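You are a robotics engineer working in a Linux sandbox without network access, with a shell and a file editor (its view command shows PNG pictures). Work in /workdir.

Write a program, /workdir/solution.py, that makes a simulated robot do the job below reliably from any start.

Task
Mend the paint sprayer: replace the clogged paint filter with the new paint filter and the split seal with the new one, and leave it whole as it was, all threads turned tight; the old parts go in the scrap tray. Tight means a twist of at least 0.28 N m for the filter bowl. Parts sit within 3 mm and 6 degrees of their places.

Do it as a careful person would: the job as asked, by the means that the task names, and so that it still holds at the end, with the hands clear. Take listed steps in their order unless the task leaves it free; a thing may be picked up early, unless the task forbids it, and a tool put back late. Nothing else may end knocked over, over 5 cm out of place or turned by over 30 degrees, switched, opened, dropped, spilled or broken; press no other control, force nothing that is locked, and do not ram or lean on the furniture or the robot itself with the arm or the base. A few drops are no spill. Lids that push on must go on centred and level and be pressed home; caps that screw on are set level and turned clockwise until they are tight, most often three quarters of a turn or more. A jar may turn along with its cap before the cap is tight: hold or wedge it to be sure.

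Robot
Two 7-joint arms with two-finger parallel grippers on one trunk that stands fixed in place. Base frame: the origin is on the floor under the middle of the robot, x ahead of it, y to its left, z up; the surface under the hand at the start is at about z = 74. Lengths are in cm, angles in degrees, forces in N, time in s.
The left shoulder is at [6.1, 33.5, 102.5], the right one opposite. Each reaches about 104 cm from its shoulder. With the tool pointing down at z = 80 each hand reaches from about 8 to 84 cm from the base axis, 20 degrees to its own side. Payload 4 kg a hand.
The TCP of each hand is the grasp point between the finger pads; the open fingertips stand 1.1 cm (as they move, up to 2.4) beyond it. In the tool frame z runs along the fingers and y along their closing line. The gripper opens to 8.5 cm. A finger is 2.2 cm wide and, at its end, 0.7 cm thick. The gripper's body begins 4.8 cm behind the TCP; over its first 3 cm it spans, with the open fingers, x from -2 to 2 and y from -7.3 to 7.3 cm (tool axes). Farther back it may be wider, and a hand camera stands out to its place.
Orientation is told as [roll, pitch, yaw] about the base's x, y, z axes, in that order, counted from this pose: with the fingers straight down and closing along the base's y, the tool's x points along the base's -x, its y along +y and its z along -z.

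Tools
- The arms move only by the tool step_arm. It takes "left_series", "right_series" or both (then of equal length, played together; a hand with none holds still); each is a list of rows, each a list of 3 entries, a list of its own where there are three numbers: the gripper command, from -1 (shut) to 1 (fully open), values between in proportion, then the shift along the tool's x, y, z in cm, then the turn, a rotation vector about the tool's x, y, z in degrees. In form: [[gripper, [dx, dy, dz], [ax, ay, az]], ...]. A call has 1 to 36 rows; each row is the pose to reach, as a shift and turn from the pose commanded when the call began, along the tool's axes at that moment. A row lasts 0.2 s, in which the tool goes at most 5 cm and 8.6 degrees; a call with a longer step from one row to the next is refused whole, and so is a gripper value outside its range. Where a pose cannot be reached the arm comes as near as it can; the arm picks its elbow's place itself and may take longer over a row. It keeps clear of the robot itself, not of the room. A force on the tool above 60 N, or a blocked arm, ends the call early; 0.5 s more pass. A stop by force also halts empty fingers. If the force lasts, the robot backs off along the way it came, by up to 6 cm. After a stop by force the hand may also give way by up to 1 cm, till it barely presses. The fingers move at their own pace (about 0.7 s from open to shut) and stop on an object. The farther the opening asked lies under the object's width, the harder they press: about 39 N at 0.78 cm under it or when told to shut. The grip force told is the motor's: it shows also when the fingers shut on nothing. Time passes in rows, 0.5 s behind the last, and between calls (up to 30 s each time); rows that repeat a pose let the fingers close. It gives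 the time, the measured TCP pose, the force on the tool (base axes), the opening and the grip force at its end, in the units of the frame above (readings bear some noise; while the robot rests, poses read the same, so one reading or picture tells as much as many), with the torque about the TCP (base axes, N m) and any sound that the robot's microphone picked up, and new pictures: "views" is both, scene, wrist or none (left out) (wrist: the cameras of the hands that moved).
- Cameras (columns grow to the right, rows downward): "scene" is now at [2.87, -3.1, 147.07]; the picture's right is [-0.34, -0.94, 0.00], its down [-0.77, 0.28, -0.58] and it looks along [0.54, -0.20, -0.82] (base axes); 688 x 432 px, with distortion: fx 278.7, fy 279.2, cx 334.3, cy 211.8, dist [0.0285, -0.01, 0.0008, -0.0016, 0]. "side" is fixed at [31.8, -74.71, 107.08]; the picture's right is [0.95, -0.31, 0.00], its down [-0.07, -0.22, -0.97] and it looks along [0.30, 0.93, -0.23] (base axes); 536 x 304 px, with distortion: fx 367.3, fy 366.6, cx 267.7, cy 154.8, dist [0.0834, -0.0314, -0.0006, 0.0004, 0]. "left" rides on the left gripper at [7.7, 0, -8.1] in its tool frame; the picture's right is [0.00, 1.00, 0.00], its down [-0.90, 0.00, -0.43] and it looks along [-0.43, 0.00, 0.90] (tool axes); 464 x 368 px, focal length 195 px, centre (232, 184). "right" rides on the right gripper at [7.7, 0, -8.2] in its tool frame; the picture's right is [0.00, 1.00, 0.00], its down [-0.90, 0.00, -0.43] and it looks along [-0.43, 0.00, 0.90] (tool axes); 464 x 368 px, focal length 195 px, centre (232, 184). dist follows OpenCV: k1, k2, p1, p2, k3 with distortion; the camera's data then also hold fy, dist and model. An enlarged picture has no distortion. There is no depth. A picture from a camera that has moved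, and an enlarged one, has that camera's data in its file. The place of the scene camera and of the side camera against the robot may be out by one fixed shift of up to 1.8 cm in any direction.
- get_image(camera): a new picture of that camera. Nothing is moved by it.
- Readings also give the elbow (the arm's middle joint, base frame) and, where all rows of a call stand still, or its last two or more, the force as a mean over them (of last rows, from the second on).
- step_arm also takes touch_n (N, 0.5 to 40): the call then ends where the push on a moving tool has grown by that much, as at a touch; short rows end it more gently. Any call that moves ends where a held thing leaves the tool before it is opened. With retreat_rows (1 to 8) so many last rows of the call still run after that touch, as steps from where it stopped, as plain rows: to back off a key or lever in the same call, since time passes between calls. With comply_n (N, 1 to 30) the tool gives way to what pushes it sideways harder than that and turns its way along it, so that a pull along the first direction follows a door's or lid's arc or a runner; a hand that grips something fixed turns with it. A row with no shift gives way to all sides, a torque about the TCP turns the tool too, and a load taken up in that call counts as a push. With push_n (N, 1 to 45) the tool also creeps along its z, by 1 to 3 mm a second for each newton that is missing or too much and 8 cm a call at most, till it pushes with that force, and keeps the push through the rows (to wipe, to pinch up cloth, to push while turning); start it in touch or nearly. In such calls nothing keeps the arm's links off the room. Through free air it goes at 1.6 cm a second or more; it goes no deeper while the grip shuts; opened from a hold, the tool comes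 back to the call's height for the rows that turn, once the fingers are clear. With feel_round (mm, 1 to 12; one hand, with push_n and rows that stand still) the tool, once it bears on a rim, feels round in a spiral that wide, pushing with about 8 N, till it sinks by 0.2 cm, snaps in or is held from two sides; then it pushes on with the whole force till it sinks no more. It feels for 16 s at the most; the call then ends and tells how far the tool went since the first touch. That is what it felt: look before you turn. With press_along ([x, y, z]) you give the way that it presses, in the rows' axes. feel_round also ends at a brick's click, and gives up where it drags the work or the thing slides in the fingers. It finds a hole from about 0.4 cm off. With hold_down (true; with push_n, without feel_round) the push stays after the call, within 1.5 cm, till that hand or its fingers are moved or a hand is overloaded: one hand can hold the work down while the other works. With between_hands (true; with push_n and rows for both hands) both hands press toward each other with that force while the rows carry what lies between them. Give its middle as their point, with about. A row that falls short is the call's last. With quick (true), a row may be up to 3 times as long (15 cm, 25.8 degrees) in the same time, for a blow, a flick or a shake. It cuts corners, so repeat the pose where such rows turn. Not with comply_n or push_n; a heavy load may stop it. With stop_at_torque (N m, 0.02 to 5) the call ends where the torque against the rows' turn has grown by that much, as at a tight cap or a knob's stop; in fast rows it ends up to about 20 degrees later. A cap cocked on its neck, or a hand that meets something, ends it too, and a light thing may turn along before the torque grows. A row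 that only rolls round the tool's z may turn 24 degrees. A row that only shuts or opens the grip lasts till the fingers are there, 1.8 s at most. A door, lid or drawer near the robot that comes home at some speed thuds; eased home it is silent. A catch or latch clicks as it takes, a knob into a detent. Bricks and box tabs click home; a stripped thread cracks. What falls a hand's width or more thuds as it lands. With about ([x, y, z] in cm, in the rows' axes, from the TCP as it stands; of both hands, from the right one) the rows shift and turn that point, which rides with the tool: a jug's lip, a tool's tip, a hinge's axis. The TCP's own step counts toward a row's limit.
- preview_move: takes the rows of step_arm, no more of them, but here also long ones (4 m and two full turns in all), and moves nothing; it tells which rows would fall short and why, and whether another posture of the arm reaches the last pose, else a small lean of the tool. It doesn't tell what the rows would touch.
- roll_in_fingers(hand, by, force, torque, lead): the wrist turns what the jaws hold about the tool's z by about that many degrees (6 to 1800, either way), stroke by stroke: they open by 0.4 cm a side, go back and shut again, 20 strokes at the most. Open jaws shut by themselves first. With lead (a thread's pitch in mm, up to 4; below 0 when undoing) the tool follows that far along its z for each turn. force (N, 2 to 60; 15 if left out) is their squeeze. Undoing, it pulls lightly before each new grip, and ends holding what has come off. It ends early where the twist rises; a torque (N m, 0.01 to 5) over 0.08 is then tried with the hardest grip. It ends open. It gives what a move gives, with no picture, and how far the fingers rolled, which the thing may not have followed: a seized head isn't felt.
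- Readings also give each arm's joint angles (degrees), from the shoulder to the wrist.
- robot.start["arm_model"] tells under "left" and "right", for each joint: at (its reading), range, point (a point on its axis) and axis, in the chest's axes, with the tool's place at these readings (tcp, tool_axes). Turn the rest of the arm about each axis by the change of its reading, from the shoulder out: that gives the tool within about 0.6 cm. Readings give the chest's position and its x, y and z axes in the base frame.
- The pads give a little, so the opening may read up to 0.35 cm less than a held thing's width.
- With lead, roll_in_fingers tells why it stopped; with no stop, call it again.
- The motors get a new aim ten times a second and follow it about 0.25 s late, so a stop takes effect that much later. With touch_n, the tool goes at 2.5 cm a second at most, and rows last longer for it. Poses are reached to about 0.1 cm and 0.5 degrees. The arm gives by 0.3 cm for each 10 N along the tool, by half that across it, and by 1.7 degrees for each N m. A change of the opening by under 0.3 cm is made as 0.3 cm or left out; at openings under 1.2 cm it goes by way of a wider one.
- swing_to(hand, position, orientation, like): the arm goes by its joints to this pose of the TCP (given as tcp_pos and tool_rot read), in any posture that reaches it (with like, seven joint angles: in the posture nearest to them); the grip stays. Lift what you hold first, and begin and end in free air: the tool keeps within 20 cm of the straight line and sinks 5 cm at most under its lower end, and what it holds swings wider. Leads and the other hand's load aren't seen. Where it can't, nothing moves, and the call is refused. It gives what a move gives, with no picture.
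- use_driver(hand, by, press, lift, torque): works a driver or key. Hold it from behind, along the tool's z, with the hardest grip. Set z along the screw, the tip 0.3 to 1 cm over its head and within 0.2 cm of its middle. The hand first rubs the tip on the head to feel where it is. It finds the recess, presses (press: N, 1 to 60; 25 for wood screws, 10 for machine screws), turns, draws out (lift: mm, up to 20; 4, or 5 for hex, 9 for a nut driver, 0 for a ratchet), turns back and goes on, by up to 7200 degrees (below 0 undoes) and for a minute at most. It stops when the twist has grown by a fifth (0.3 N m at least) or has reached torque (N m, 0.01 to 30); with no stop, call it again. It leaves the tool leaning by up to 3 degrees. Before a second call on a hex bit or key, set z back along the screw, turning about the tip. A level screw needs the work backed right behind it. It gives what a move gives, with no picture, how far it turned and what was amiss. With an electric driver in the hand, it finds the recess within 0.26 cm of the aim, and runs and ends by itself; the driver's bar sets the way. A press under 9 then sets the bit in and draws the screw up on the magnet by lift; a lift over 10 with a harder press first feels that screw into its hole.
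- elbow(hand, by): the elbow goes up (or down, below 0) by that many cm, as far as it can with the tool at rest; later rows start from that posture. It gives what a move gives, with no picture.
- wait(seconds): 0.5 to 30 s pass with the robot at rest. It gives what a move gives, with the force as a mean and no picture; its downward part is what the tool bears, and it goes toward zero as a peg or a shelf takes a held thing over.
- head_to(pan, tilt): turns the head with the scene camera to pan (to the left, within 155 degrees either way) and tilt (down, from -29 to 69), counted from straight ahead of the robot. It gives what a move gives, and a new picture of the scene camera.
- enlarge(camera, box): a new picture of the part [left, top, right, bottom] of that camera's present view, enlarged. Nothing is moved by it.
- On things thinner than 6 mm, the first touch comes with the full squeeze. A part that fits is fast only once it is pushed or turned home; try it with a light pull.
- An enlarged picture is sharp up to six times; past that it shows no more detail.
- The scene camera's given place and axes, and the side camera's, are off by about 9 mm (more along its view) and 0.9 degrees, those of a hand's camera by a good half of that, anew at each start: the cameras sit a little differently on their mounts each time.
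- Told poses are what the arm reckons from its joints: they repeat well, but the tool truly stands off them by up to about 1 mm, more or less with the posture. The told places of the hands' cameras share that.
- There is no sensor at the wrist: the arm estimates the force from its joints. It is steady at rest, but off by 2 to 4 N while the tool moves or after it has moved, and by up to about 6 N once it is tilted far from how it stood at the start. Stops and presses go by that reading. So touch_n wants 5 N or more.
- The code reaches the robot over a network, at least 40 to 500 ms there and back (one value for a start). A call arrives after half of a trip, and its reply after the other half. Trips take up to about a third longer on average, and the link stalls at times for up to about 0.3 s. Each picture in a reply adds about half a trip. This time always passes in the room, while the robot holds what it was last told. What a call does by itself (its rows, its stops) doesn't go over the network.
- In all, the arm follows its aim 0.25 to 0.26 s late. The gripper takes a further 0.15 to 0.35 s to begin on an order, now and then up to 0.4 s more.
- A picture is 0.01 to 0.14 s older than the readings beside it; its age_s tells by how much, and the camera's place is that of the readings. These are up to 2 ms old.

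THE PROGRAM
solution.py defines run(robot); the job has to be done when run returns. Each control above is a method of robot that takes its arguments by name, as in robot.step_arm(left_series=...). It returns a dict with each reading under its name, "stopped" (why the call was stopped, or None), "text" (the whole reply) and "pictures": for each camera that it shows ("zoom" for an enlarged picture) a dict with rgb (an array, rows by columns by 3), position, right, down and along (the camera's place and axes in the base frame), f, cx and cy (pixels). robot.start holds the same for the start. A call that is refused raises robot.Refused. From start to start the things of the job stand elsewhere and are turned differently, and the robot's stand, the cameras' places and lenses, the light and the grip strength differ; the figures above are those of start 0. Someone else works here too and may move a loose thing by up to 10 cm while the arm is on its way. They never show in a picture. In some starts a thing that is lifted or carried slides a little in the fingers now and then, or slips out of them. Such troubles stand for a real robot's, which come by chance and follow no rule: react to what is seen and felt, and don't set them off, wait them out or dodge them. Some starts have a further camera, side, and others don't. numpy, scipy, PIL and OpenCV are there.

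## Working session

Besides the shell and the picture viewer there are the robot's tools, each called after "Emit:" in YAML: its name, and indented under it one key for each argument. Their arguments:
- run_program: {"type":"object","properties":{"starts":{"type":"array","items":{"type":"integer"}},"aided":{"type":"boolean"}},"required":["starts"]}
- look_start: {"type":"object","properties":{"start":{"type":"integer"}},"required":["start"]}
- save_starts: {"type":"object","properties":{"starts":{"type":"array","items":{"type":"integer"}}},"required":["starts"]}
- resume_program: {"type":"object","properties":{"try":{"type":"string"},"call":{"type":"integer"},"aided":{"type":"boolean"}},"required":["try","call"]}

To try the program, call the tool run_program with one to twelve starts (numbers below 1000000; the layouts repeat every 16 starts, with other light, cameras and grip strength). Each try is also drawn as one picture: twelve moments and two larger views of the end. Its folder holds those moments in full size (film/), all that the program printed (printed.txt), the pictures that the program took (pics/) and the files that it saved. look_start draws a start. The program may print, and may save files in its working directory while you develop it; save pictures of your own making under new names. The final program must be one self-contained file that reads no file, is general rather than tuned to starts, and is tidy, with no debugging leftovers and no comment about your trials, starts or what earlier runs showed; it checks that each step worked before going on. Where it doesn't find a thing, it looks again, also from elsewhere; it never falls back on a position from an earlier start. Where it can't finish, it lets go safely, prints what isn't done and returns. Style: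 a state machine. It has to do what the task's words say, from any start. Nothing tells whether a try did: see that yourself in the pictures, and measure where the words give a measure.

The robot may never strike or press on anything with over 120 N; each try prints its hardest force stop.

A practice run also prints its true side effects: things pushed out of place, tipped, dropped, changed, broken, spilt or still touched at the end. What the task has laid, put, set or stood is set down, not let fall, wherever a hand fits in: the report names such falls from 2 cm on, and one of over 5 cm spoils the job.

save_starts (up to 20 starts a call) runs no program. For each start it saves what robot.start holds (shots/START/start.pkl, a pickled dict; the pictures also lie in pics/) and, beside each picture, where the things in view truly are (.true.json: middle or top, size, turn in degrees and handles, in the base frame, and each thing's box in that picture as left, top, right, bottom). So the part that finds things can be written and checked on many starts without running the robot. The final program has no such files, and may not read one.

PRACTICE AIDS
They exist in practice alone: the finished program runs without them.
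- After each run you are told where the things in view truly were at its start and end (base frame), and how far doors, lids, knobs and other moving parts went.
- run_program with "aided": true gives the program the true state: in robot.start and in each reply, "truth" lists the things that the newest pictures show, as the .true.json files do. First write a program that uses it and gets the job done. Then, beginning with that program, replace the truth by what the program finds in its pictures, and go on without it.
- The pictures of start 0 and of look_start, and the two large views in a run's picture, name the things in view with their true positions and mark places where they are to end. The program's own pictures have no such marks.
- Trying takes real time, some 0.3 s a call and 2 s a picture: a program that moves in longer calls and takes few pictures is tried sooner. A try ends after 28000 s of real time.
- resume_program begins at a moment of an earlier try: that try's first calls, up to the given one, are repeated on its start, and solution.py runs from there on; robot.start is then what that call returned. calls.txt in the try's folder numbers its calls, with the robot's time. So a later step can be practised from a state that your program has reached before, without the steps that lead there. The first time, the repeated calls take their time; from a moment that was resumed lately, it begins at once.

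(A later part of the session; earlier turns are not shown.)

```bash
cd /workdir && cat src/40_bench.py src/50_find.py
```

```text
# ---------------------------------------------------------------- the bench

def filter_at(name, centre, axis=UP):
    return Cylinder(name, centre, axis, FILTER_RADIUS, FILTER_LENGTH)


def seal_at(name, centre, axis=UP):
    return Cylinder(name, centre, axis, SEAL_RADIUS, SEAL_THICKNESS)


def bowl_at(centre, axis=UP):
    return Cylinder("bowl", centre, axis, CAP_RADIUS, BOWL_LENGTH)


def post(name, foot, radius, low, high):
    return Cylinder(name, foot + UP * (low + high) / 2, UP, radius, high - low)


class Bench:
    """What is known of the things on the bench."""

    def __init__(self):
        self.sprayer = self.block = self.tray = self.front = None
        self.parts = {}
        self.missing = {}           # for each part whose place is in doubt, where to look first
        self.clear_ground()

    def neck(self, height):
        return self.sprayer.p + UP * height

    def home(self, name, foot=None):
        """A part as it sits in the whole sprayer, whose neck has its foot there."""
        foot = self.sprayer.p if foot is None else foot
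        if name == "bowl":
            return bowl_at(foot + UP * (BOWL_HOME + BOWL_LENGTH / 2))
        if "filter" in name:
            return filter_at(name, foot + UP * (NECK_SEAT + FILTER_LENGTH / 2))
        return seal_at(name, foot + UP * (NECK_SEAT + SEAL_THICKNESS / 2))

    def on_neck(self, part):
        return flat_distance(part.centre, self.sprayer.p) < 1.5 and part.axis[2] > 0.8

    def at_home(self, part):
        home = self.home(part.name).centre
        return (flat_distance(part.centre, home) < 0.5 and abs(part.centre[2] - home[2]) < 0.45
                and angle_between(part.axis, UP) < 7)

    def in_tray(self, point):
        return self.tray is not None and np.abs(self.tray.to_local(point)[:2]).max() < TRAY_HALF - TRAY_WALL

    def level_under(self, point):
        """The height of the level that lies under a point."""
        tops = [box.top() for box in self.solids() if isinstance(box, Box) and box.top() < point[2] + 0.3
                and box.distance(at_height(point, box.top() - 0.05)) < 0]
        return max(tops + [BENCH_Z + TRAY_FLOOR * self.in_tray(point)])

    def record(self, part):
        """Notes a part's place, set square on what bears it if it stands or lies very nearly so."""
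        upright = part.axis[2] > 0.5
        axis = UP if upright else unit(at_height(part.axis, 0))
        height = self.level_under(part.centre) + (part.length / 2 if upright else part.radius)
        if angle_between(axis, part.axis) < 7 and abs(height - part.centre[2]) < 0.6:
            part = part.placed(at_height(part.centre, height), axis)
        self.parts[part.name] = part
        self.missing.pop(part.name, None)
        self.claim(ball(part.centre, 2.0))

    def doubt(self, name, *places):
        """Has a part looked for again, first where it was last known and at these places."""
        last = [self.parts.pop(name).centre] if name in self.parts else []
        self.missing[name] = last + list(places) + self.missing.get(name, [])

    def solids(self, without=()):
        solids = [Box("bench", level_pose(UP * BENCH_Z, 0), (-200, -200, -20), (200, 200, 0))]
        if self.sprayer is not None:
            solids += [Box(name, self.sprayer, low, high) for name, (low, high) in SPRAYER_BOXES.items()]
            solids += [post("neck", self.sprayer.p, *step) for step in NECK_STEPS]
        if self.block is not None:
            solids += [Box("block", self.block, *BLOCK_BOX),
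                       post("peg", self.block.p, PEG_RADIUS, 0, PEG_SHOULDER + SEAL_THICKNESS),
                       post("socket", self.block.to_world([SOCKET_AT, 0, 0]), SOCKET_RADIUS, 0, SOCKET_TOP)]
        if self.tray is not None:
            solids += [Box("tray", Pose(self.tray.p, self.tray.R @ turn(UP * side)),
                           (TRAY_HALF - TRAY_WALL, -TRAY_HALF, 0), (TRAY_HALF, TRAY_HALF, TRAY_HEIGHT))
                       for side in (0, 90, 180, 270)]
        return [solid for solid in solids + list(self.parts.values()) if solid.name not in without]

    def cruising_height(self):
        """A height that clears everything on the bench."""
        if self.sprayer is None or self.missing:
            return BENCH_Z + TALLEST + 1.5
        return max(solid.top() for solid in self.solids()) + 2.5

    def claim(self, points):
        """Widens the ground that the job's things are known to cover."""
        self.ground = np.concatenate([self.ground, np.atleast_2d(points)[:, :2]])

    def outside(self, points, before=0.0):
        """How far points lie beyond that ground, with a strip before it added."""
        corners = np.concatenate([self.ground, self.ground - [before, 0.0]]).astype(np.float32)
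        corners = cv2.convexHull(corners, clockwise=False)[:, 0].astype(float)
        sides = unit(np.roll(corners, -1, 0) - corners)
        normals = np.column_stack([sides[:, 1], -sides[:, 0]])
        return (points[..., :2] @ normals.T - np.sum(corners * normals, 1)).max(-1)

    def clear_ground(self):
        self.ground = np.zeros((0, 2))


# ---------------------------------------------------------------- planning

def body_of(opening, load=None):
    """Points over the hand and what it holds, in the tool's frame."""
    points = hand_points(int(round(opening * 10)))
    return points if load is None else np.concatenate([points, load.surface(1.0)])


def raised(pose, body, height):
    return pose.shifted(UP * max(height - pose.to_world(body)[:, 2].min(), 0))


def subdivided(corners):
    return [pose for start, goal in zip(corners, corners[1:]) for pose in straight(start, goal)]


def load_for(part, slant, bite):
    """The part in the tool's frame when it is gripped near its top, bite from the fingertips.

    With a slant above nought the hand leans so that its camera is on the upper side."""
    axis = np.array([np.sin(np.radians(slant)), 0, -np.cos(np.radians(slant))])
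    centre = UP * (fingertip(2 * part.radius) - bite) - axis * max(part.length / 2 - 1.3, 0)
    return Cylinder(part.name, centre, axis, part.radius, part.length)


def aligned(pose, load, target):
    """The nearest pose that has the load where the target is."""
    R = least_turn(pose.R @ load.axis, target.axis) @ pose.R
    return Pose(target.centre - R @ load.centre, R)


def holding_poses(load, target):
    """The poses all round the target's axis that have the load there, with the fingers pointing downward."""
    closing = unit([0, 1, 0] - load.axis * load.axis[1])
    in_tool = np.column_stack([np.cross(closing, load.axis), closing, load.axis])
    frame = turn(UP * heading_of(target.axis)) @ turn([0, angle_between(UP, target.axis), 0])
    turns = [frame @ turn(UP * spin) @ in_tool.T for spin in range(0, 360, 15 if target.axis[2] > 0.5 else 180)]
    return [Pose(target.centre - R @ load.centre, R) for R in turns if R[2, 2] < -0.5]


class Planner:
    """Weighs poses and routes against the bench."""

    def __init__(self, bench):
        self.bench = bench

    def risk(self, poses, body, without=()):
        """Nought where the body stays well clear at all the poses, infinite where it touches."""
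        points = np.concatenate([pose.to_world(body) for pose in poses])
        unknown = np.minimum(self.bench.outside(points, 14.0), BENCH_Z + UNKNOWN_HEIGHT - points[:, 2]).max()
        risk = 0.1 * max(unknown - 3.0, 0) ** 2
        points = points[points[:, 2] < BENCH_Z + TALLEST + 2]
        for solid in self.bench.solids(without) if len(points) else ():
            room = solid.distance(points).min()
            if room < 0.05:
                return np.inf
            risk += max(2.0 - room, 0) ** 2 / (room + 0.1)
        return risk

    def climb(self, arm, pose, body):
        """The poses from this one up to the cruising height."""
        rise = raised(pose, body, self.bench.cruising_height()).p[2] - pose.p[2]
        return [pose] + [arm.drawn_in(pose.shifted(UP * h), min(2.0, arm.posture(pose)[0]))
                         for h in np.linspace(0, rise, int(np.ceil(rise / 2.8)) + 1)[1:]]

    def sweep(self, arm, start, goal, body=None):
        """Poses from start to goal, the hand rolling the way round that its wrist allows.

        With a body, they keep it at the cruising height."""
        (lean0, heading0), (lean1, heading1) = split_attitude(start.R), split_attitude(goal.R)
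        spare = min(2.0, arm.posture(start)[0], arm.posture(goal)[0])
        height, short, best = self.bench.cruising_height(), wrapped(heading1 - heading0), None
        for swing in (short, short - 360 * np.sign(short)):
            count = np.ceil(max(np.linalg.norm(goal.p - start.p) / 3.2,
                                np.hypot(swing, np.linalg.norm(lean1 - lean0)) / 6.5, 1))
            poses = [Pose(start.p + s * (goal.p - start.p), attitude(lean0 + s * (lean1 - lean0), heading0 + s * swing))
                     for s in np.linspace(0, 1, int(count) + 1)]
            poses[1:-1] = [arm.drawn_in(pose if body is None else raised(pose, body, height), spare)
                           for pose in poses[1:-1]]
            rolls = np.unwrap([arm.roll] + [arm.posture(pose)[2] for pose in poses], period=360)
            if best is None or abs(rolls[-1]) < best[0] - 90:
                best = abs(rolls[-1]), poses
        return best[1]

    def route(self, arm, goal):
        """Straight to a near goal if the way is free; else up, across and down."""
        body = body_of(arm.opening, arm.load)
        if np.linalg.norm(goal.p - arm.pose.p) < 8:
            direct = self.sweep(arm, arm.pose, goal)
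            if self.risk(direct, body) < self.risk([arm.pose, goal], body) + 0.3 < np.inf:
                return subdivided(direct)
        up, down = self.climb(arm, arm.pose, body), self.climb(arm, goal, body)[::-1]
        return subdivided(up[:-1] + self.sweep(arm, up[-1], down[0], body) + down[1:])

    def effort(self, arm, pose):
        """A small cost for the way to a pose."""
        return 0.01 * np.linalg.norm(pose.p - arm.pose.p) + 0.002 * abs(arm.posture(pose)[2] - arm.roll)

    def best_pose(self, arm, load, targets, rise, limit=np.inf):
        """The (cost, pose, target) that is best for taking or leaving the load at one of the (cost, target)s.

        The hand comes and goes straight down and up by rise."""
        width, best = 2 * load.radius, (limit, None, None)
        hand = np.concatenate([body_of(width)[::2], body_of(width + FINGER_ROOM)])
        laden = body_of(width, load)
        options = [(cost + arm.strain(pose) + arm.strain(pose.shifted(UP * rise)) + self.effort(arm, pose), pose, target)
                   for cost, target in targets for pose in holding_poses(load, target)]
        for cost, pose, target in sorted(options, key=lambda option: option[0]):
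            if cost >= best[0]:
                break
            cost += self.risk([pose, pose.shifted(UP * 2.0)], hand, [load.name])
            if cost < best[0]:
                climb = self.climb(arm, pose.shifted(UP * rise), laden)
                cost += 0.5 * self.risk(climb, hand[::2], [load.name])
                best = min(best, (cost, pose, target), key=lambda option: option[0])
        return best

    def best_grip(self, arms, parts, grips, targets, rises):
        """The (arm, load, pose, part) that is best for taking one of the parts to one of the targets, or None.

        grips are (cost, slant, bite); rises are for the taking and the leaving."""
        least, best = np.inf, None
        for (cost, slant, bite), arm in itertools.product(sorted(grips), arms):
            load = load_for(parts[0], slant, bite)
            taking, pose, part = self.best_pose(arm, load, [(cost, part) for part in parts], rises[0], least)
            if pose is not None:
                leaving, there, _ = self.best_pose(arm, load, targets, rises[1], least - taking)
                if there is not None:
                    least, best = taking + leaving, (arm, load, pose, part)
        return best

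    def viewpoints(self, arm, point, radius, eyes):
        """Each (cost, pose, eye's number) that puts the camera at one of the eyes with a free view round the point."""
        body, found = body_of(arm.opening, arm.load), []
        lowest = self.bench.cruising_height()
        leans = [np.zeros(3)] + [size * turn(UP * way)[0] for size in (14, 28) for way in range(0, 360, 60)]
        for lean, heading in itertools.product(leans, range(0, 360, 30)):
            R = attitude(lean, heading)
            hang = (body @ R[2]).min()
            for k, eye in enumerate(eyes):
                pose = Pose(eye - R @ arm.camera.to_world(arm.mount[:3]), R)
                x, y, z = (point - eye) @ R
                wide = np.degrees(radius / np.linalg.norm(point - eye))
                if (pose.p[2] + hang > lowest and -15 + wide < np.degrees(np.arctan2(-x, z)) < 30 - wide
                        and abs(np.degrees(np.arctan2(y, z))) < 42 - wide):
                    cost = arm.strain(pose)
                    if cost < np.inf:
                        found.append((cost + self.risk([pose], body[::3]), pose, k))
        return found

    def eyes_over(self, point, radius, slopes):
        """Places for a camera, above a point and aside from it by these slopes."""
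        height = max(self.bench.cruising_height() + 13.5 - point[2], 2.9 * radius)
        return [point + height * (UP + slope * turn(UP * way)[0])
                for slope in slopes for way in (range(0, 360, 60) if slope else (0,))]

    def calibration_poses(self, arm, point, count=6):
        """Views of a point that tell the most about the camera's mount, in the order of the wrist's roll."""
        options = self.viewpoints(arm, point, 3.0, self.eyes_over(point, 3.0, (0, 0.3, 0.6)))
        options = [(cost, pose) for cost, pose, _ in options if cost < 2.0]
        if len(options) < count:
            return []

        def swayed(seen):
            return np.hstack([-np.eye(3), np.radians(np.cross(np.eye(3), seen))])

        lessons = []
        for _, pose in options:
            camera = pose.carrying(arm.camera)
            x, y, z = seen = camera.to_local(point)
            lens = np.array([[1, 0, -x / z], [0, 1, -y / z], [0, 0, 0.25]]) / 0.04
            slopes = lens @ np.hstack([swayed(seen), camera.R.T])
            lessons.append(slopes.T @ slopes)
        wanted = np.vstack([swayed(arm.camera.to_local([0, 0, depth])) for depth in (0, 8, 20)])
        known, chosen = np.diag(np.concatenate([MOUNT_SPREAD, [3.0, 3.0, 0.1]]) ** -2), []
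        for _ in range(count):
            doubt = np.einsum("ij,njk,ik->n", wanted, np.linalg.inv(known + np.array(lessons))[:, :6, :6], wanted)
            best = int(np.argmin(np.log(doubt) + 0.03 * np.array([cost for cost, _ in options])))
            known = known + lessons.pop(best)
            chosen.append(options.pop(best)[1])
        return sorted(chosen, key=lambda pose: abs(arm.posture(pose)[2] - 180 * np.sign(arm.roll)))


# ---------------------------------------------------------------- spotting the parts

def level_map(view, image, centre, half, step):
    """The image laid out on the level of centre, with the place of each cell and whether it shows."""
    ticks = np.arange(-half, half + step / 2, step)
    places = centre + np.stack(np.meshgrid(ticks, ticks, [0.0], indexing="ij"), -1)[:, :, 0]
    pixels = view.project(places)
    return sample(image, pixels), places, view.inside(pixels)


def spot_shape(view, layer, near, half, step, zones, headings=(0,)):
    """The (place, heading)s within half of near at which a level shape stands out, the best first.

    zones(x, y) gives the shape piece by piece: a mask of its inside, then masks of what lies beside it."""
    image, places, shown = level_map(view, view.layer(layer), near, half + 3, step)
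    ticks = np.arange(-28, 29) * step
    grid = np.stack(np.meshgrid(ticks, ticks, [0.0], indexing="ij"), -1)[:, :, 0]

    def mean_over(mask):
        return cv2.filter2D(image, -1, (mask / mask.sum()).astype(np.float32))

    scores = []
    for heading in headings:
        local = grid @ turn(UP * heading)
        steps = [mean_over(inside) - np.max([mean_over(mask) for mask in beside], axis=0)
                 for inside, *beside in zones(local[..., 0], local[..., 1])]
        scores.append(np.sort(steps, axis=0)[1:5].mean(0) * shown)
    score, best = np.max(scores, axis=0), np.array(headings)[np.argmax(scores, axis=0)]
    peak = (score >= cv2.dilate(score, np.ones((21, 21)))) & (score > LEAST_CONTRAST[layer])
    order = np.argsort(-score[peak])[:4]
    return list(zip(places[peak][order], best[peak][order]))


def ring_zones(x, y):
    radius, sector = np.hypot(x, y), np.floor(np.arctan2(y, x) / np.pi * 4) % 8
    return [[(radius > low) & (radius < high) & (sector == k) for low, high in ((1.55, 2.0), (0.6, 1.2), (2.35, 2.8))]
            for k in range(8)]


def bar_zones(length, width):
    def zones(x, y):
        along, across = np.abs(x) - length / 2, np.abs(y) - width / 2
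        core, third = (along < -0.2) & (across < -0.2), np.floor(3 * x / length + 1.5)
        sides = [[core & (third == k), (third == k) & (across > 0.5) & (across < 1.2) & (y * side > 0)]
                 for k in range(3) for side in (1, -1)]
        return sides + [[core & (third == k), (across < -0.2) & (along > 0.6) & (along < 1.4) & (x * (k - 1) > 0)]
                        for k in (0, 2)]
    return zones


def spot_rings(view, name, near, half):
    """Guesses for a seal that lies level, its middle at the height of near."""
    spots = spot_shape(view, PART_LAYERS[name], near + UP * SEAL_THICKNESS / 2, half, 0.16, ring_zones)
    return [seal_at(name, at_height(place, near[2])) for place, _ in spots]


def spot_new_filter(view):
    """Guesses for the new filter, standing or lying, from the blue patches of its caps."""
    patches = [patch for patch in view.patches("blue")[:5]
               if len(patch) > 0.25 * view.scale_at(view.on_level(patch[0], BENCH_Z)) ** 2]
    guesses = []
    for patch in patches:
        middle = cv2.minEnclosingCircle(cv2.convexHull(patch.astype(np.float32))[:, 0])[0]
        top = view.on_level(middle, BENCH_Z + FILTER_LENGTH)
        guesses.append(filter_at("new filter", top - UP * (FILTER_LENGTH - FILTER_CAP) / 2))
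    for one, other in itertools.combinations(patches, 2):
        a, b = (view.on_level(patch.mean(0), BENCH_Z + FILTER_RADIUS + 0.3) for patch in (one, other))
        if abs(flat_distance(a, b) - (FILTER_LENGTH - FILTER_CAP)) < 1.2:
            guesses.append(filter_at("new filter", at_height((a + b) / 2, BENCH_Z + FILTER_RADIUS), b - a))
    return guesses


def spot_part(view, name, near, half):
    """Guesses for a part that has come to rest on the bench within half of near."""
    if name == "new filter":
        return spot_new_filter(view)
    if name == "old filter":
        spots = spot_shape(view, "pale", at_height(near, BENCH_Z + 1.5), half, 0.25,
                           bar_zones(FILTER_LENGTH, 2 * FILTER_RADIUS), range(0, 180, 12))
        return [filter_at(name, place, turn(UP * heading)[:, 0]) for place, heading in spots]
    if name == "bowl":
        return []
    return spot_rings(view, name, at_height(near, BENCH_Z + 0.6), half)


# ---------------------------------------------------------------- measuring the parts

def ring_edge(eye, seal):
    return cylinder_edge(eye, seal.centre, seal.axis, SEAL_RADIUS, SEAL_OUTLINE, side_count=1)


def caps_edge(eye, part):
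    """The edges of the new filter's two coloured caps."""
    parts = []
    for end in (1, -1):
        axis = end * part.axis
        inner = part.end(end) - axis * FILTER_CAP
        points, tangents, out, _ = circle_edge(inner, axis, FILTER_RADIUS if (eye - inner) @ axis > 0 else MESH_RADIUS, 48)
        parts.append((points, tangents, 0.2 * out - axis, np.sum(unit(eye - points) * out, 1) > 0.1))
        points, tangents, out, shown = cylinder_edge(eye, part.end(end) - axis * (FILTER_CAP + FILTER_BEVEL) / 2, axis,
                                                     FILTER_RADIUS, FILTER_CAP - FILTER_BEVEL, 48, 5)
        parts.append((points, tangents, out, shown & ((points - part.end(end)) @ axis > 0.02 - FILTER_CAP)))
    return join_edges(parts)


def rod_edge(eye, part):
    """The outline of the old filter."""
    return cylinder_edge(eye, part.centre, part.axis, FILTER_RADIUS - 0.02, FILTER_LENGTH - FILTER_BEVEL, 40, 24)


def bowl_edge(eye, bowl, rims):
    """These rims of the bowl, as an eye above its cap sees them."""
    parts = []
    for radius, depth in rims:
        points, tangents, out, _ = circle_edge(bowl.end(1) - depth * bowl.axis, bowl.axis, radius, 60)
        sight = unit(eye - points)
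        rise, facing = sight @ bowl.axis, np.sum(sight * out, 1)
        if depth < 1.0:
            shown = (depth == 0) | (facing + rise > 0.1)
        else:
            shown = (facing > 0.03) & (radius + facing / rise * (depth - 1.8) > CAP_RADIUS - 0.05)
        parts.append((points, tangents, out, shown))
    return join_edges(parts)


def measure_bowl(view, bowl, half, rise, tilt):
    """The bowl fitted near a guess, and the share of its rims that show.

    Its top is sought within half to the sides and rise in height; tilt is how far its axis may stray."""
    frame = frame_about(bowl.axis)

    def bowl_of(x):
        axis = turn(frame[:, :2] @ x[3:]) @ bowl.axis
        return bowl_at(x[:3] - axis * BOWL_LENGTH / 2, axis)

    def cap_of(x, _=None):
        return bowl_edge(view.pose.p, bowl_of(x), CAP_RIMS)

    def whole_of(x, _=None):
        return bowl_edge(view.pose.p, bowl_of(x), CAP_RIMS + COLLAR_RIMS)

    numbers, spread = np.array([*bowl.end(1), 0, 0]), [half, half, rise, tilt, tilt]
    points, tangents, out, shown = cap_of(numbers)
    shifts = level_grid(half + rise, 0.08) @ frame.T
    numbers[:3] += shifts[match_edge(view, (points, tangents, out, shown & view.sees(points)), shifts, 0.06).argmax()]
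    numbers, _ = fit_edges([view], "colour", cap_of, numbers, spread, (0.15, 0.1, 0.06))
    if tilt >= 1:
        leans = [np.array([*numbers[:3], *lean[:2]]) for lean in level_grid(tilt, 1.0)]
        numbers = max(leans, key=lambda x: match_edge(view, whole_of(x), np.zeros((1, 3)), 0.08)[0])
    numbers, shares = fit_edges([view], "colour", whole_of, numbers, spread, (0.12, 0.06))
    return bowl_of(numbers), shares[0]


def cracks_of(view, seal):
    """How clearly the three pale cracks of the old seal show; one of them may be hidden."""
    face = rim(seal.end(1), seal.axis, SEAL_RADIUS - 0.25, 120)[0]
    shade = sample(view.layer("pale"), view.project(face))
    ridge = shade - np.maximum(np.roll(shade, 4), np.roll(shade, -4))
    ridge = np.max([np.roll(ridge, k) for k in (-1, 0, 1)], axis=0)
    return np.sort(ridge.reshape(3, -1), axis=0)[1].max()


def fit_part(view, part, edge_of, spread, reaches):
    """A part fitted near a guess, and the share of its edges that show.

    spread is for its place (x, y, z), its lean and its swing to the side."""
    lean = unit(np.cross(UP, part.axis + [1e-6, 0, 0]))
    pivots = np.column_stack([lean, np.cross(part.axis, lean)])

    def part_of(x):
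        return part.placed(x[:3], turn(pivots @ x[3:]) @ part.axis)

    numbers, shares = fit_edges([view], PART_LAYERS[part.name], lambda x, _: edge_of(view.pose.p, part_of(x)),
                                [*part.centre, 0, 0], spread, reaches)
    return part_of(numbers), shares[0]


def measure_part(view, part, loose):
    """The part as it shows near a guess, and the share of its edges that show.

    Unless loose, the guess's height and lean are trusted."""
    upright = part.axis[2] > 0.5
    if part.name == "bowl" and upright:
        fits = [measure_bowl(view, part, 0.7, 0.1, 0.01)]
        fits += [measure_bowl(view, part.placed(part.centre + UP * rise, part.axis), 0.4, 0.25, 6.0)
                 for rise in ((-0.8, -0.4, 0.0, 0.4) if loose else ())]
        return max(fits, key=lambda fit: fit[1])
    edge_of = {"new filter": caps_edge, "old filter": rod_edge}.get(part.name, ring_edge)
    fits = [fit_part(view, part, edge_of, [0.6, 0.6, rise, lean, lean if upright else 8.0], (0.6, 0.3, 0.15, 0.08, 0.05))
            for rise, lean in ([(0.6, 8.0), (0.6, 0.4)] if loose else [(0.05, 0.4)])]
    if part.name == "old filter" and upright:
        top, score = find_disc(view, part.end(1), ((FILTER_RADIUS, 0), (FILTER_BORE, 0)), 0.6, 0.06)
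        if score > 0.6:
            return part.placed(top - part.axis * FILTER_LENGTH / 2, part.axis), score
    return max(fits, key=lambda fit: fit[1])
```

```bash
cd /workdir && cat src/52_find2.py src/70_job.py
```

```text
# ---------------------------------------------------------------- the cameras and the fixtures

def solve_mount(views, marks, centre):
    """The camera's mount and the ring's middle, from the pixels at which the views show it."""
    def misses(x):
        for view in views:
            view.remount(x[:6])
        off = [(view.project(x[6:]) - mark) / view.scale_at(x[6:]) / 0.05 for view, mark in zip(views, marks)]
        return np.concatenate(off + [x[:6] / MOUNT_SPREAD, (x[6:] - centre) / [3.0, 3.0, 0.2]])

    fit = least_squares(misses, np.concatenate([np.zeros(6), centre]))
    return fit.x[:6], fit.x[6:], np.abs(misses(fit.x)[:2 * len(views)]).max() * 0.05


def refine_mount(views, mount, centre):
    """The same from the ring's whole outline."""
    def model(x, view):
        view.remount(x[:6])
        return ring_edge(view.pose.p, seal_at("new seal", x[6:]))

    numbers, _ = fit_edges(views, "orange", model, np.concatenate([mount, centre]),
                           np.concatenate([MOUNT_SPREAD, [1.0, 1.0, 0.1]]), (0.2, 0.1, 0.05))
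    return numbers[:6], numbers[6:]


def spot_gearboxes(view):
    """The middles and headings of the green patches that have the gearbox's size, the best first."""
    found, chosen = [], []
    for patch in itertools.chain(*(view.patches("green", cooling) for cooling in (0.0, 0.06, 0.12, -0.06))):
        middle, long, short, heading = footprint(view, patch, BENCH_Z + 10.5)
        filled = len(patch) / max(cv2.contourArea(cv2.convexHull(patch.astype(np.float32))), 1)
        if 7.0 < short and long < 19.0 and filled > 0.6 and np.hypot(*middle[:2]) < FARTHEST:
            found.append((abs(short - 9.5) + 6 * max(1 - filled, 0), middle, heading))
    for _, middle, heading in sorted(found, key=lambda entry: entry[0]):
        if all(flat_distance(middle, other) > 5.0 for other, _ in chosen):
            chosen.append((middle, heading))
    return chosen


def fit_level_box(view, layer, pose, corners, rounding, reaches):
    """A level box's pose fitted near a guess, and the share of its outline that the picture bears out."""
    def pose_of(x):
        return level_pose([x[0], x[1], pose.p[2]], x[2])

    numbers, shares = fit_edges([view], layer, lambda x, _: box_edge(view.pose.p, Box("", pose_of(x), *corners), rounding),
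                                [*pose.p[:2], heading_of(pose.R[:, 0])], [3.0, 3.0, 15.0], reaches)
    return pose_of(numbers), shares[0]


def find_disc(view, near, rims, half, step=0.12):
    """The middle of some level rims (radius, depth), sought within half of near, and how well they show."""
    edge = join_edges([circle_edge(near - UP * depth, UP, radius, 40) for radius, depth in rims])
    shifts = level_grid(half, step)
    scores = match_edge(view, edge, shifts, 0.6 * step)
    return near + shifts[scores.argmax()], scores.max()


def find_sprayer(view):
    """The pose of the sprayer, with its bowl on, from a view from above; or None."""
    corners = np.array(SPRAYER_BOXES["gearbox"])
    for middle, heading in spot_gearboxes(view)[:2]:
        found = []
        for quarter in range(4):
            R = turn(UP * (heading + 90 * quarter))
            guess = Pose(at_height(middle - R @ corners.mean(0), BENCH_Z), R)
            pose, share = fit_level_box(view, "green", guess, corners, GEARBOX_ROUNDING, (1.5, 0.7, 0.3))
            top, score = find_disc(view, pose.p + UP * (BOWL_HOME + BOWL_LENGTH), CAP_RIMS[:2], 1.2)
            found.append((score * (share > 0.4), pose, top))
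        _, pose, top = max(found, key=lambda entry: entry[0])
        bowl, share = measure_bowl(view, bowl_at(top - UP * BOWL_LENGTH / 2), 0.2, 0.1, 0.01)
        log('bowl share',round(share,2),bowl.end(1))
        if share > 0.58:
            swing = heading_of(pose.to_world(corners.mean(0)) - bowl.centre) - heading_of(corners.mean(0))
            return level_pose(at_height(bowl.centre, BENCH_Z), swing)
    return None


def find_block(view, ring):
    """The pose of the block on whose peg the ring lies, or None."""
    top = np.array([(x, y, BLOCK_BOX[1][2]) for x in np.arange(3.0, 8.6, 0.5) for y in (-2.3, -1.9, 1.9, 2.3)])
    poses = [level_pose(at_height(ring, BENCH_Z), heading) for heading in range(0, 360, 4)]
    pixels = view.project(np.array([pose.to_world(top) for pose in poses]))
    brightness = np.where(view.inside(pixels), sample(view.layer("colour")[..., 1], pixels), 0).mean(1)
    pose, share = fit_level_box(view, "colour", poses[brightness.argmax()], BLOCK_BOX, 0.05, (0.5, 0.2))
    return pose if share > 0.45 and flat_distance(pose.p, ring) < 0.8 else None


def spot_tray(view):
    """A rough pose of the red tray, or None."""
    for patch in view.patches("red")[:3]:
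        middle, long, short, heading = footprint(view, patch, BENCH_Z + TRAY_HEIGHT - 0.7)
        if 8.0 < short and 11.0 < long < 20.0:
            return level_pose(at_height(middle, BENCH_Z), heading)
    return None


def find_tray(view):
    guess = spot_tray(view)
    if guess is None:
        return None
    pose, share = fit_level_box(view, "red", guess, TRAY_BOX, 0.2, (1.5, 0.7, 0.3))
    return pose if share > 0.55 else None


def neck_edge(eye, foot, covered):
    """The rims of the neck; covered leaves out those under the seal."""
    parts = [circle_edge(foot + UP * height, UP, radius, 48) for radius, height in NECK_TOP_RIMS]
    for radius, height in () if covered else NECK_SIDE_RIMS:
        points, tangents, out, _ = circle_edge(foot + UP * height, UP, radius, 48)
        parts.append((points, tangents, out, out @ unit(at_height(eye - foot, 0)) > 0.1))
    return join_edges(parts)


def measure_neck(view, foot, covered, half=0.5):
    """The foot of the open neck, sought level within half of a guess, and how much of it shows."""
    points, tangents, out, shown = neck_edge(view.pose.p, foot, covered)
    shown = shown & view.sees(points)
    if shown.sum() < 40:
        return foot, 0.0
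    shifts = level_grid(half, 0.04)
    foot = foot + shifts[match_edge(view, (points, tangents, out, shown), shifts, 0.03).argmax()]
    numbers, shares = fit_edges([view], "colour", lambda x, _: neck_edge(view.pose.p, foot + [*x, 0], covered),
                                [0, 0], [0.1, 0.1], (0.06, 0.04))
    return foot + [*numbers, 0], shares[0]


def plain_room(view, centre, half, solids):
    """Places on the bench round centre, and how far plain bench shows round each.

    The bench's colour is taken from beside the solids that stand on it."""
    step = 0.4
    image, places, shown = level_map(view, view.layer("colour"), at_height(centre, BENCH_Z), half, step)
    shown &= view.sees(places)
    apart = np.min([solid.distance(places) for solid in solids], axis=0)
    sure = shown & (apart > 1.5) & (apart < 6.0)
    sure[sure] = in_sight(view.pose.p, places[sure], solids)
    if sure.sum() < 100:
        return places, np.zeros(shown.shape)
    light = image.mean(2)
    tint = image - light[..., None]
    grain = np.hypot(*np.gradient(cv2.GaussianBlur(light, (0, 0), 0.8)))
    plain = (shown & (np.linalg.norm(tint - np.median(tint[sure], axis=0), axis=2) < 0.1)
             & (np.abs(light - np.median(light[sure]) - 0.05) < 0.4) & (grain < 0.05))
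    plain = cv2.medianBlur(np.pad(plain, 2).astype(np.uint8), 3)
    room = cv2.distanceTransform(plain, cv2.DIST_L2, 5)[2:-2, 2:-2] * step
    _, patches = cv2.connectedComponents((room > 0.7).astype(np.uint8))
    return places, room * np.isin(patches, np.flatnonzero(np.bincount(patches[sure]) > 20))

# ---------------------------------------------------------------- the job

class Job(Worker):
    """The state machine. Each state is a method that checks its own result and names the next state."""

    def __init__(self, robot):
        super().__init__(robot)
        self.gearbox = self.ring = self.rough_tray = None
        self.charted = False
        self.tight = True

    def run(self, state="survey"):
        tries = collections.Counter()
        while state != "end":
            tries[state] += 1
            if tries[state] > MOST_TRIES.get(state, 4):
                state = "give_up"
            log('STATE',state); _snap(self,state)
            try:
                state = getattr(self, state)()
            except (Setback, self.robot.Refused) as setback:
                print(f"{state}: {setback}")
                state = "end" if state == "give_up" else "recover"
        undone = [text for _, text in self.open_steps()]
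        print("Not done: " + "; ".join(undone) + "." if undone else "The sprayer is mended.")

    def open_steps(self):
        """(state, what is amiss) for all that is still to do, in order."""
        if not self.charted:
            return [("survey", "the sprayer and its parts were not found")]
        bench = self.bench

        def scrapped(name):
            return name in bench.parts and bench.in_tray(bench.parts[name].centre)

        def fitted(name):
            return name in bench.parts and bench.at_home(bench.parts[name])

        steps = [(scrapped("old filter"), "scrap_filter", "the clogged filter is not in the tray"),
                 (scrapped("old seal"), "scrap_seal", "the split seal is not in the tray"),
                 (fitted("new seal"), "fit_seal", "the new seal is not fitted"),
                 (fitted("new filter"), "fit_filter", "the new filter is not fitted"),
                 ("bowl" in bench.parts and bench.on_neck(bench.parts["bowl"]), "put_on_bowl", "the bowl is not on"),
                 (self.tight, "tighten_bowl", "the bowl is not tight")]
        return [(state, text) for done, state, text in steps if not done]

    # -- choosing the next step

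    def decide(self):
        bench = self.bench
        if not self.charted:
            return "survey"
        if bench.missing:
            return "find_part"
        if any(name not in bench.parts for name in ("bowl", "new seal", "new filter")):
            return "give_up"
        gone = [state for name, state in zip(OLD_PARTS, ("scrap_filter", "scrap_seal")) if name not in bench.parts]
        steps = [state for state, _ in self.open_steps() if state not in gone]
        if bench.on_neck(bench.parts["bowl"]) and ("fit_seal" in steps or "fit_filter" in steps):
            return "take_off_bowl"
        return steps[0] if steps else "inspect"

    def recover(self):
        """Frees the hands, and has the part that was being handled looked for again."""
        for arm in sorted(self.arms, key=lambda arm: arm.load is None):
            self.free_hand(arm)
        if self.handled is not None:
            self.bench.doubt(self.handled)
            self.handled = None
        return "decide"

    def find_part(self):
        name = next(iter(self.bench.missing))
        if not self.locate(name):
            print(f"The {name} does not show anywhere.")
            del self.bench.missing[name]
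        return "decide"

    def give_up(self):
        """Lets go of what is held on whatever lies under it, and takes the hands away."""
        for arm in self.arms:
            if arm.holding():
                arm.feel(UP * (BENCH_Z - arm.pose.p[2]), 7.0, 0.45)
                self.release(arm)
        for arm in self.arms:
            self.free_hand(arm)
        return "end"

    # -- getting to know the bench

    def survey(self):
        """Finds the sprayer and the new seal roughly, with the head's camera."""
        for arm in self.arms:
            self.park(arm)
        for pan, tilt in (self.robot.start["head pan, tilt"], (0, 52), (25, 50), (-25, 50), (50, 50), (-50, 50)):
            scene = View(self.robot.head_to(pan=pan, tilt=tilt)["pictures"]["scene"])
            for gearbox, _ in spot_gearboxes(scene)[:3]:
                level = at_height(gearbox, BENCH_Z + PEG_SHOULDER + SEAL_THICKNESS / 2)
                close = View(enlarged(self.robot, "scene", scene, rim(level, UP, 33.0, 8)[0]))
                for ring in spot_rings(close, "new seal", level, 33.0):
                    if np.hypot(*ring.centre[:2]) < FARTHEST:
                        self.gearbox, self.ring, self.rough_tray = gearbox, ring.centre, spot_tray(scene)
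                        self.bench.clear_ground()
                        self.bench.claim(np.concatenate([ball(gearbox, 5.0), ball(ring.centre, 3.0)]))
                        return "calibrate"
        raise Setback("the sprayer and the new seal do not show")

    def calibrate(self):
        """Measures how each hand's camera sits on its mount, from views of the new seal."""
        for arm in self.arms[::-1]:
            views, marks, centre, worst = [], [], self.ring, np.inf
            for pose in self.planner.calibration_poses(arm, centre):
                self.travel(arm, pose)
                view = arm.look(ball(centre, 5.0 if views else 8.0))
                for guess in spot_rings(view, "new seal", centre, 3.0 if views else 6.0)[:1]:
                    seal, share = fit_part(view, guess, ring_edge, [1] * 5, (0.3, 0.15, 0.07, 0.04))
                    if share > 0.5:
                        views.append(view)
                        marks.append(view.project(seal.centre))
                        arm.mount, centre, worst = solve_mount(views, marks, self.ring)
            if len(views) < 4 or worst > 0.2:
                arm.mount = np.zeros(6)
                raise Setback(f"the views of the {arm.side} camera do not agree")
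            arm.mount, centre = refine_mount(views, arm.mount, centre)
            log('mount',arm.side,arm.mount,centre,len(views),round(worst,3))
            self.ring = at_height(centre, self.ring[2])
        return "chart"

    def chart(self):
        """Measures where everything stands."""
        bench = self.bench
        block = first_found(lambda view: find_block(view, self.ring), self.views(self.ring, 11.0))
        between = at_height(self.gearbox + 6.0 * unit(self.ring - self.gearbox), BENCH_Z + 12.0)
        sprayer = first_found(find_sprayer, self.views(between, 13.0, 4))
        if sprayer is None or block is None:
            raise Setback("the sprayer or the seal's block does not show")
        bench.sprayer, bench.block = sprayer, block
        bench.parts = {name: bench.home(name) for name in ("bowl", *OLD_PARTS)}
        bench.parts["new seal"] = seal_at("new seal", self.ring)
        bench.clear_ground()
        bench.claim(np.concatenate([solid.surface(20.0) for solid in bench.solids(["bench"])]))
        self.locate_tray(self.rough_tray)
        bench.front = bench.ground[:, 0].min()
        self.early_views = list(itertools.islice(self.overviews(), 4))
        spots = [guess.centre for view in self.early_views for guess in [self.see(view, spot_new_filter(view))] if guess]
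        bench.doubt("new filter", *spots[:1])
        self.charted = True
        return "decide"

    # -- the steps

    def take_off_bowl(self):
        bench = self.bench
        targets = self.rest_places(bench.parts["bowl"])
        raised = bench.parts["bowl"].centre[2] - bench.home("bowl").centre[2]
        undone = max(raised - 0.2, 0) / THREAD_LENGTH * THREAD_DEGREES
        arm, load = self.reach_for("bowl", targets, (BOWL_RISE, HOVER))
        self.tight = False
        for _ in range(8):
            rolled, stop = arm.roll_part(-max(THREAD_DEGREES + 40 - undone, 120))
            undone += rolled
            if undone > THREAD_DEGREES or "come off" in stop:
                arm.set_opening(0)
                pose = arm.pose
                if not arm.feel(UP * 1.2, 12.0, 0.15):
                    break
                log('still fast',arm.pose.p-pose.p,arm.force)
                arm.go([pose])
        else:
            arm.set_opening(FULL_OPENING)
            raise Setback("the bowl does not come off its thread")
        arm.load = load
        self.lift(arm, BOWL_RISE - 1.0)
        self.sight(arm)
        self.put_aside(arm, targets)
        return "decide"

    def scrap_filter(self):
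        return self.scrap("old filter")

    def scrap_seal(self):
        return self.scrap("old seal")

    def scrap(self, name):
        arm = self.take(name, self.tray_places(name))
        pose = self.hover_over(arm, self.tray_places(name))
        tray, share = fit_level_box(arm.look(), "red", self.bench.tray, TRAY_BOX, 0.2, (0.8, 0.4, 0.2))
        log('tray',round(share,2),round(flat_distance(tray.p, self.bench.tray.p),2))
        if share < 0.68 or flat_distance(tray.p, self.bench.tray.p) > 0.8:
            self.locate_tray(self.bench.tray)
            pose = self.hover_over(arm, self.tray_places(name))
        self.lower(arm, pose, 2.5)
        self.release(arm)
        self.handled = None
        self.locate_tray(self.bench.tray)
        return "decide"

    def tray_places(self, name):
        """(cost, target) for an old part in the tray: the filter lies along a wall if a hand can lay it so."""
        tray, places = self.bench.tray, []
        for side in range(0, 360, 90):
            frame = Pose(tray.p + UP * TRAY_FLOOR, tray.R @ turn(UP * side))
            if name == "old filter":
                places += [(0, filter_at(name, frame.to_world([-1.6, y, FILTER_RADIUS]), frame.R[:, 0])) for y in (-1.3, 1.3)]
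                places.append((25, filter_at(name, frame.to_world([2.0, 2.0, FILTER_LENGTH / 2]))))
            else:
                places += [(0, seal_at(name, frame.to_world([3.0, y, SEAL_RELEASE]))) for y in (-1.0, 0.0, 1.0)]
        others = [part for part in self.bench.parts.values() if part.name != name]
        gaps = [min(other.distance(target.surface(1.0)).min() for other in others) for _, target in places]
        return [(cost + 2 * max(2.0 - gap, 0), target) for (cost, target), gap in zip(places, gaps) if gap > 0.4]

    def fit_seal(self):
        return self.fit_new("new seal", 0.09)

    def fit_filter(self):
        return self.fit_new("new filter", 0.16)

    def fit_new(self, name, tolerance):
        bench = self.bench
        arm = self.take(name, [(0, bench.home(name))])
        self.fit(arm, HOVER, tolerance)
        self.release(arm)
        self.confirm(arm, name)
        if name in bench.parts and bench.at_home(bench.parts[name]):
            bench.parts[name] = bench.home(name)
        return "decide"

    def put_on_bowl(self):
        arm = self.take("bowl", [(0, self.bench.home("bowl", self.bench.neck(THREAD_LENGTH)))], BOWL_RISE)
        self.fit(arm, BOWL_RISE, 0.2)
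        self.bench.parts["bowl"], arm.load = arm.load.carried(arm.pose), None
        return self.screw_down(arm)

    def tighten_bowl(self):
        arm, _ = self.reach_for("bowl", [(0, self.bench.home("bowl"))])
        return self.screw_down(arm)

    def screw_down(self, arm):
        """Turns the bowl till it bears the torque without turning, and looks whether it has come down to its place."""
        bench, turned, held = self.bench, 0.0, False
        while not held and turned < 2 * THREAD_DEGREES:
            rolled, stop = arm.roll_part(1800, torque=TIGHT_TORQUE if turned < 1.3 * THREAD_DEGREES else LEAST_TORQUE)
            turned += max(rolled, 100)
            held = "twist" in stop and rolled < 15
        bench.parts["bowl"] = bench.home("bowl")
        arm.set_opening(FULL_OPENING)
        arm.shift(UP * HOVER, 1.0)
        self.confirm(arm, "bowl")
        if "bowl" in bench.parts and not bench.at_home(bench.parts["bowl"]):
            print("The bowl has not come down on its thread.")
            return "take_off_bowl"
        self.tight = held
        return "decide"

    def inspect(self):
        """A last look into the tray; then the hands go to rest."""
        self.locate_tray(self.bench.tray)
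        if self.bench.missing:
            return "decide"
        for arm in self.arms:
            self.park(arm)
        return "end"


def run(robot):
    Job(robot).run()
```

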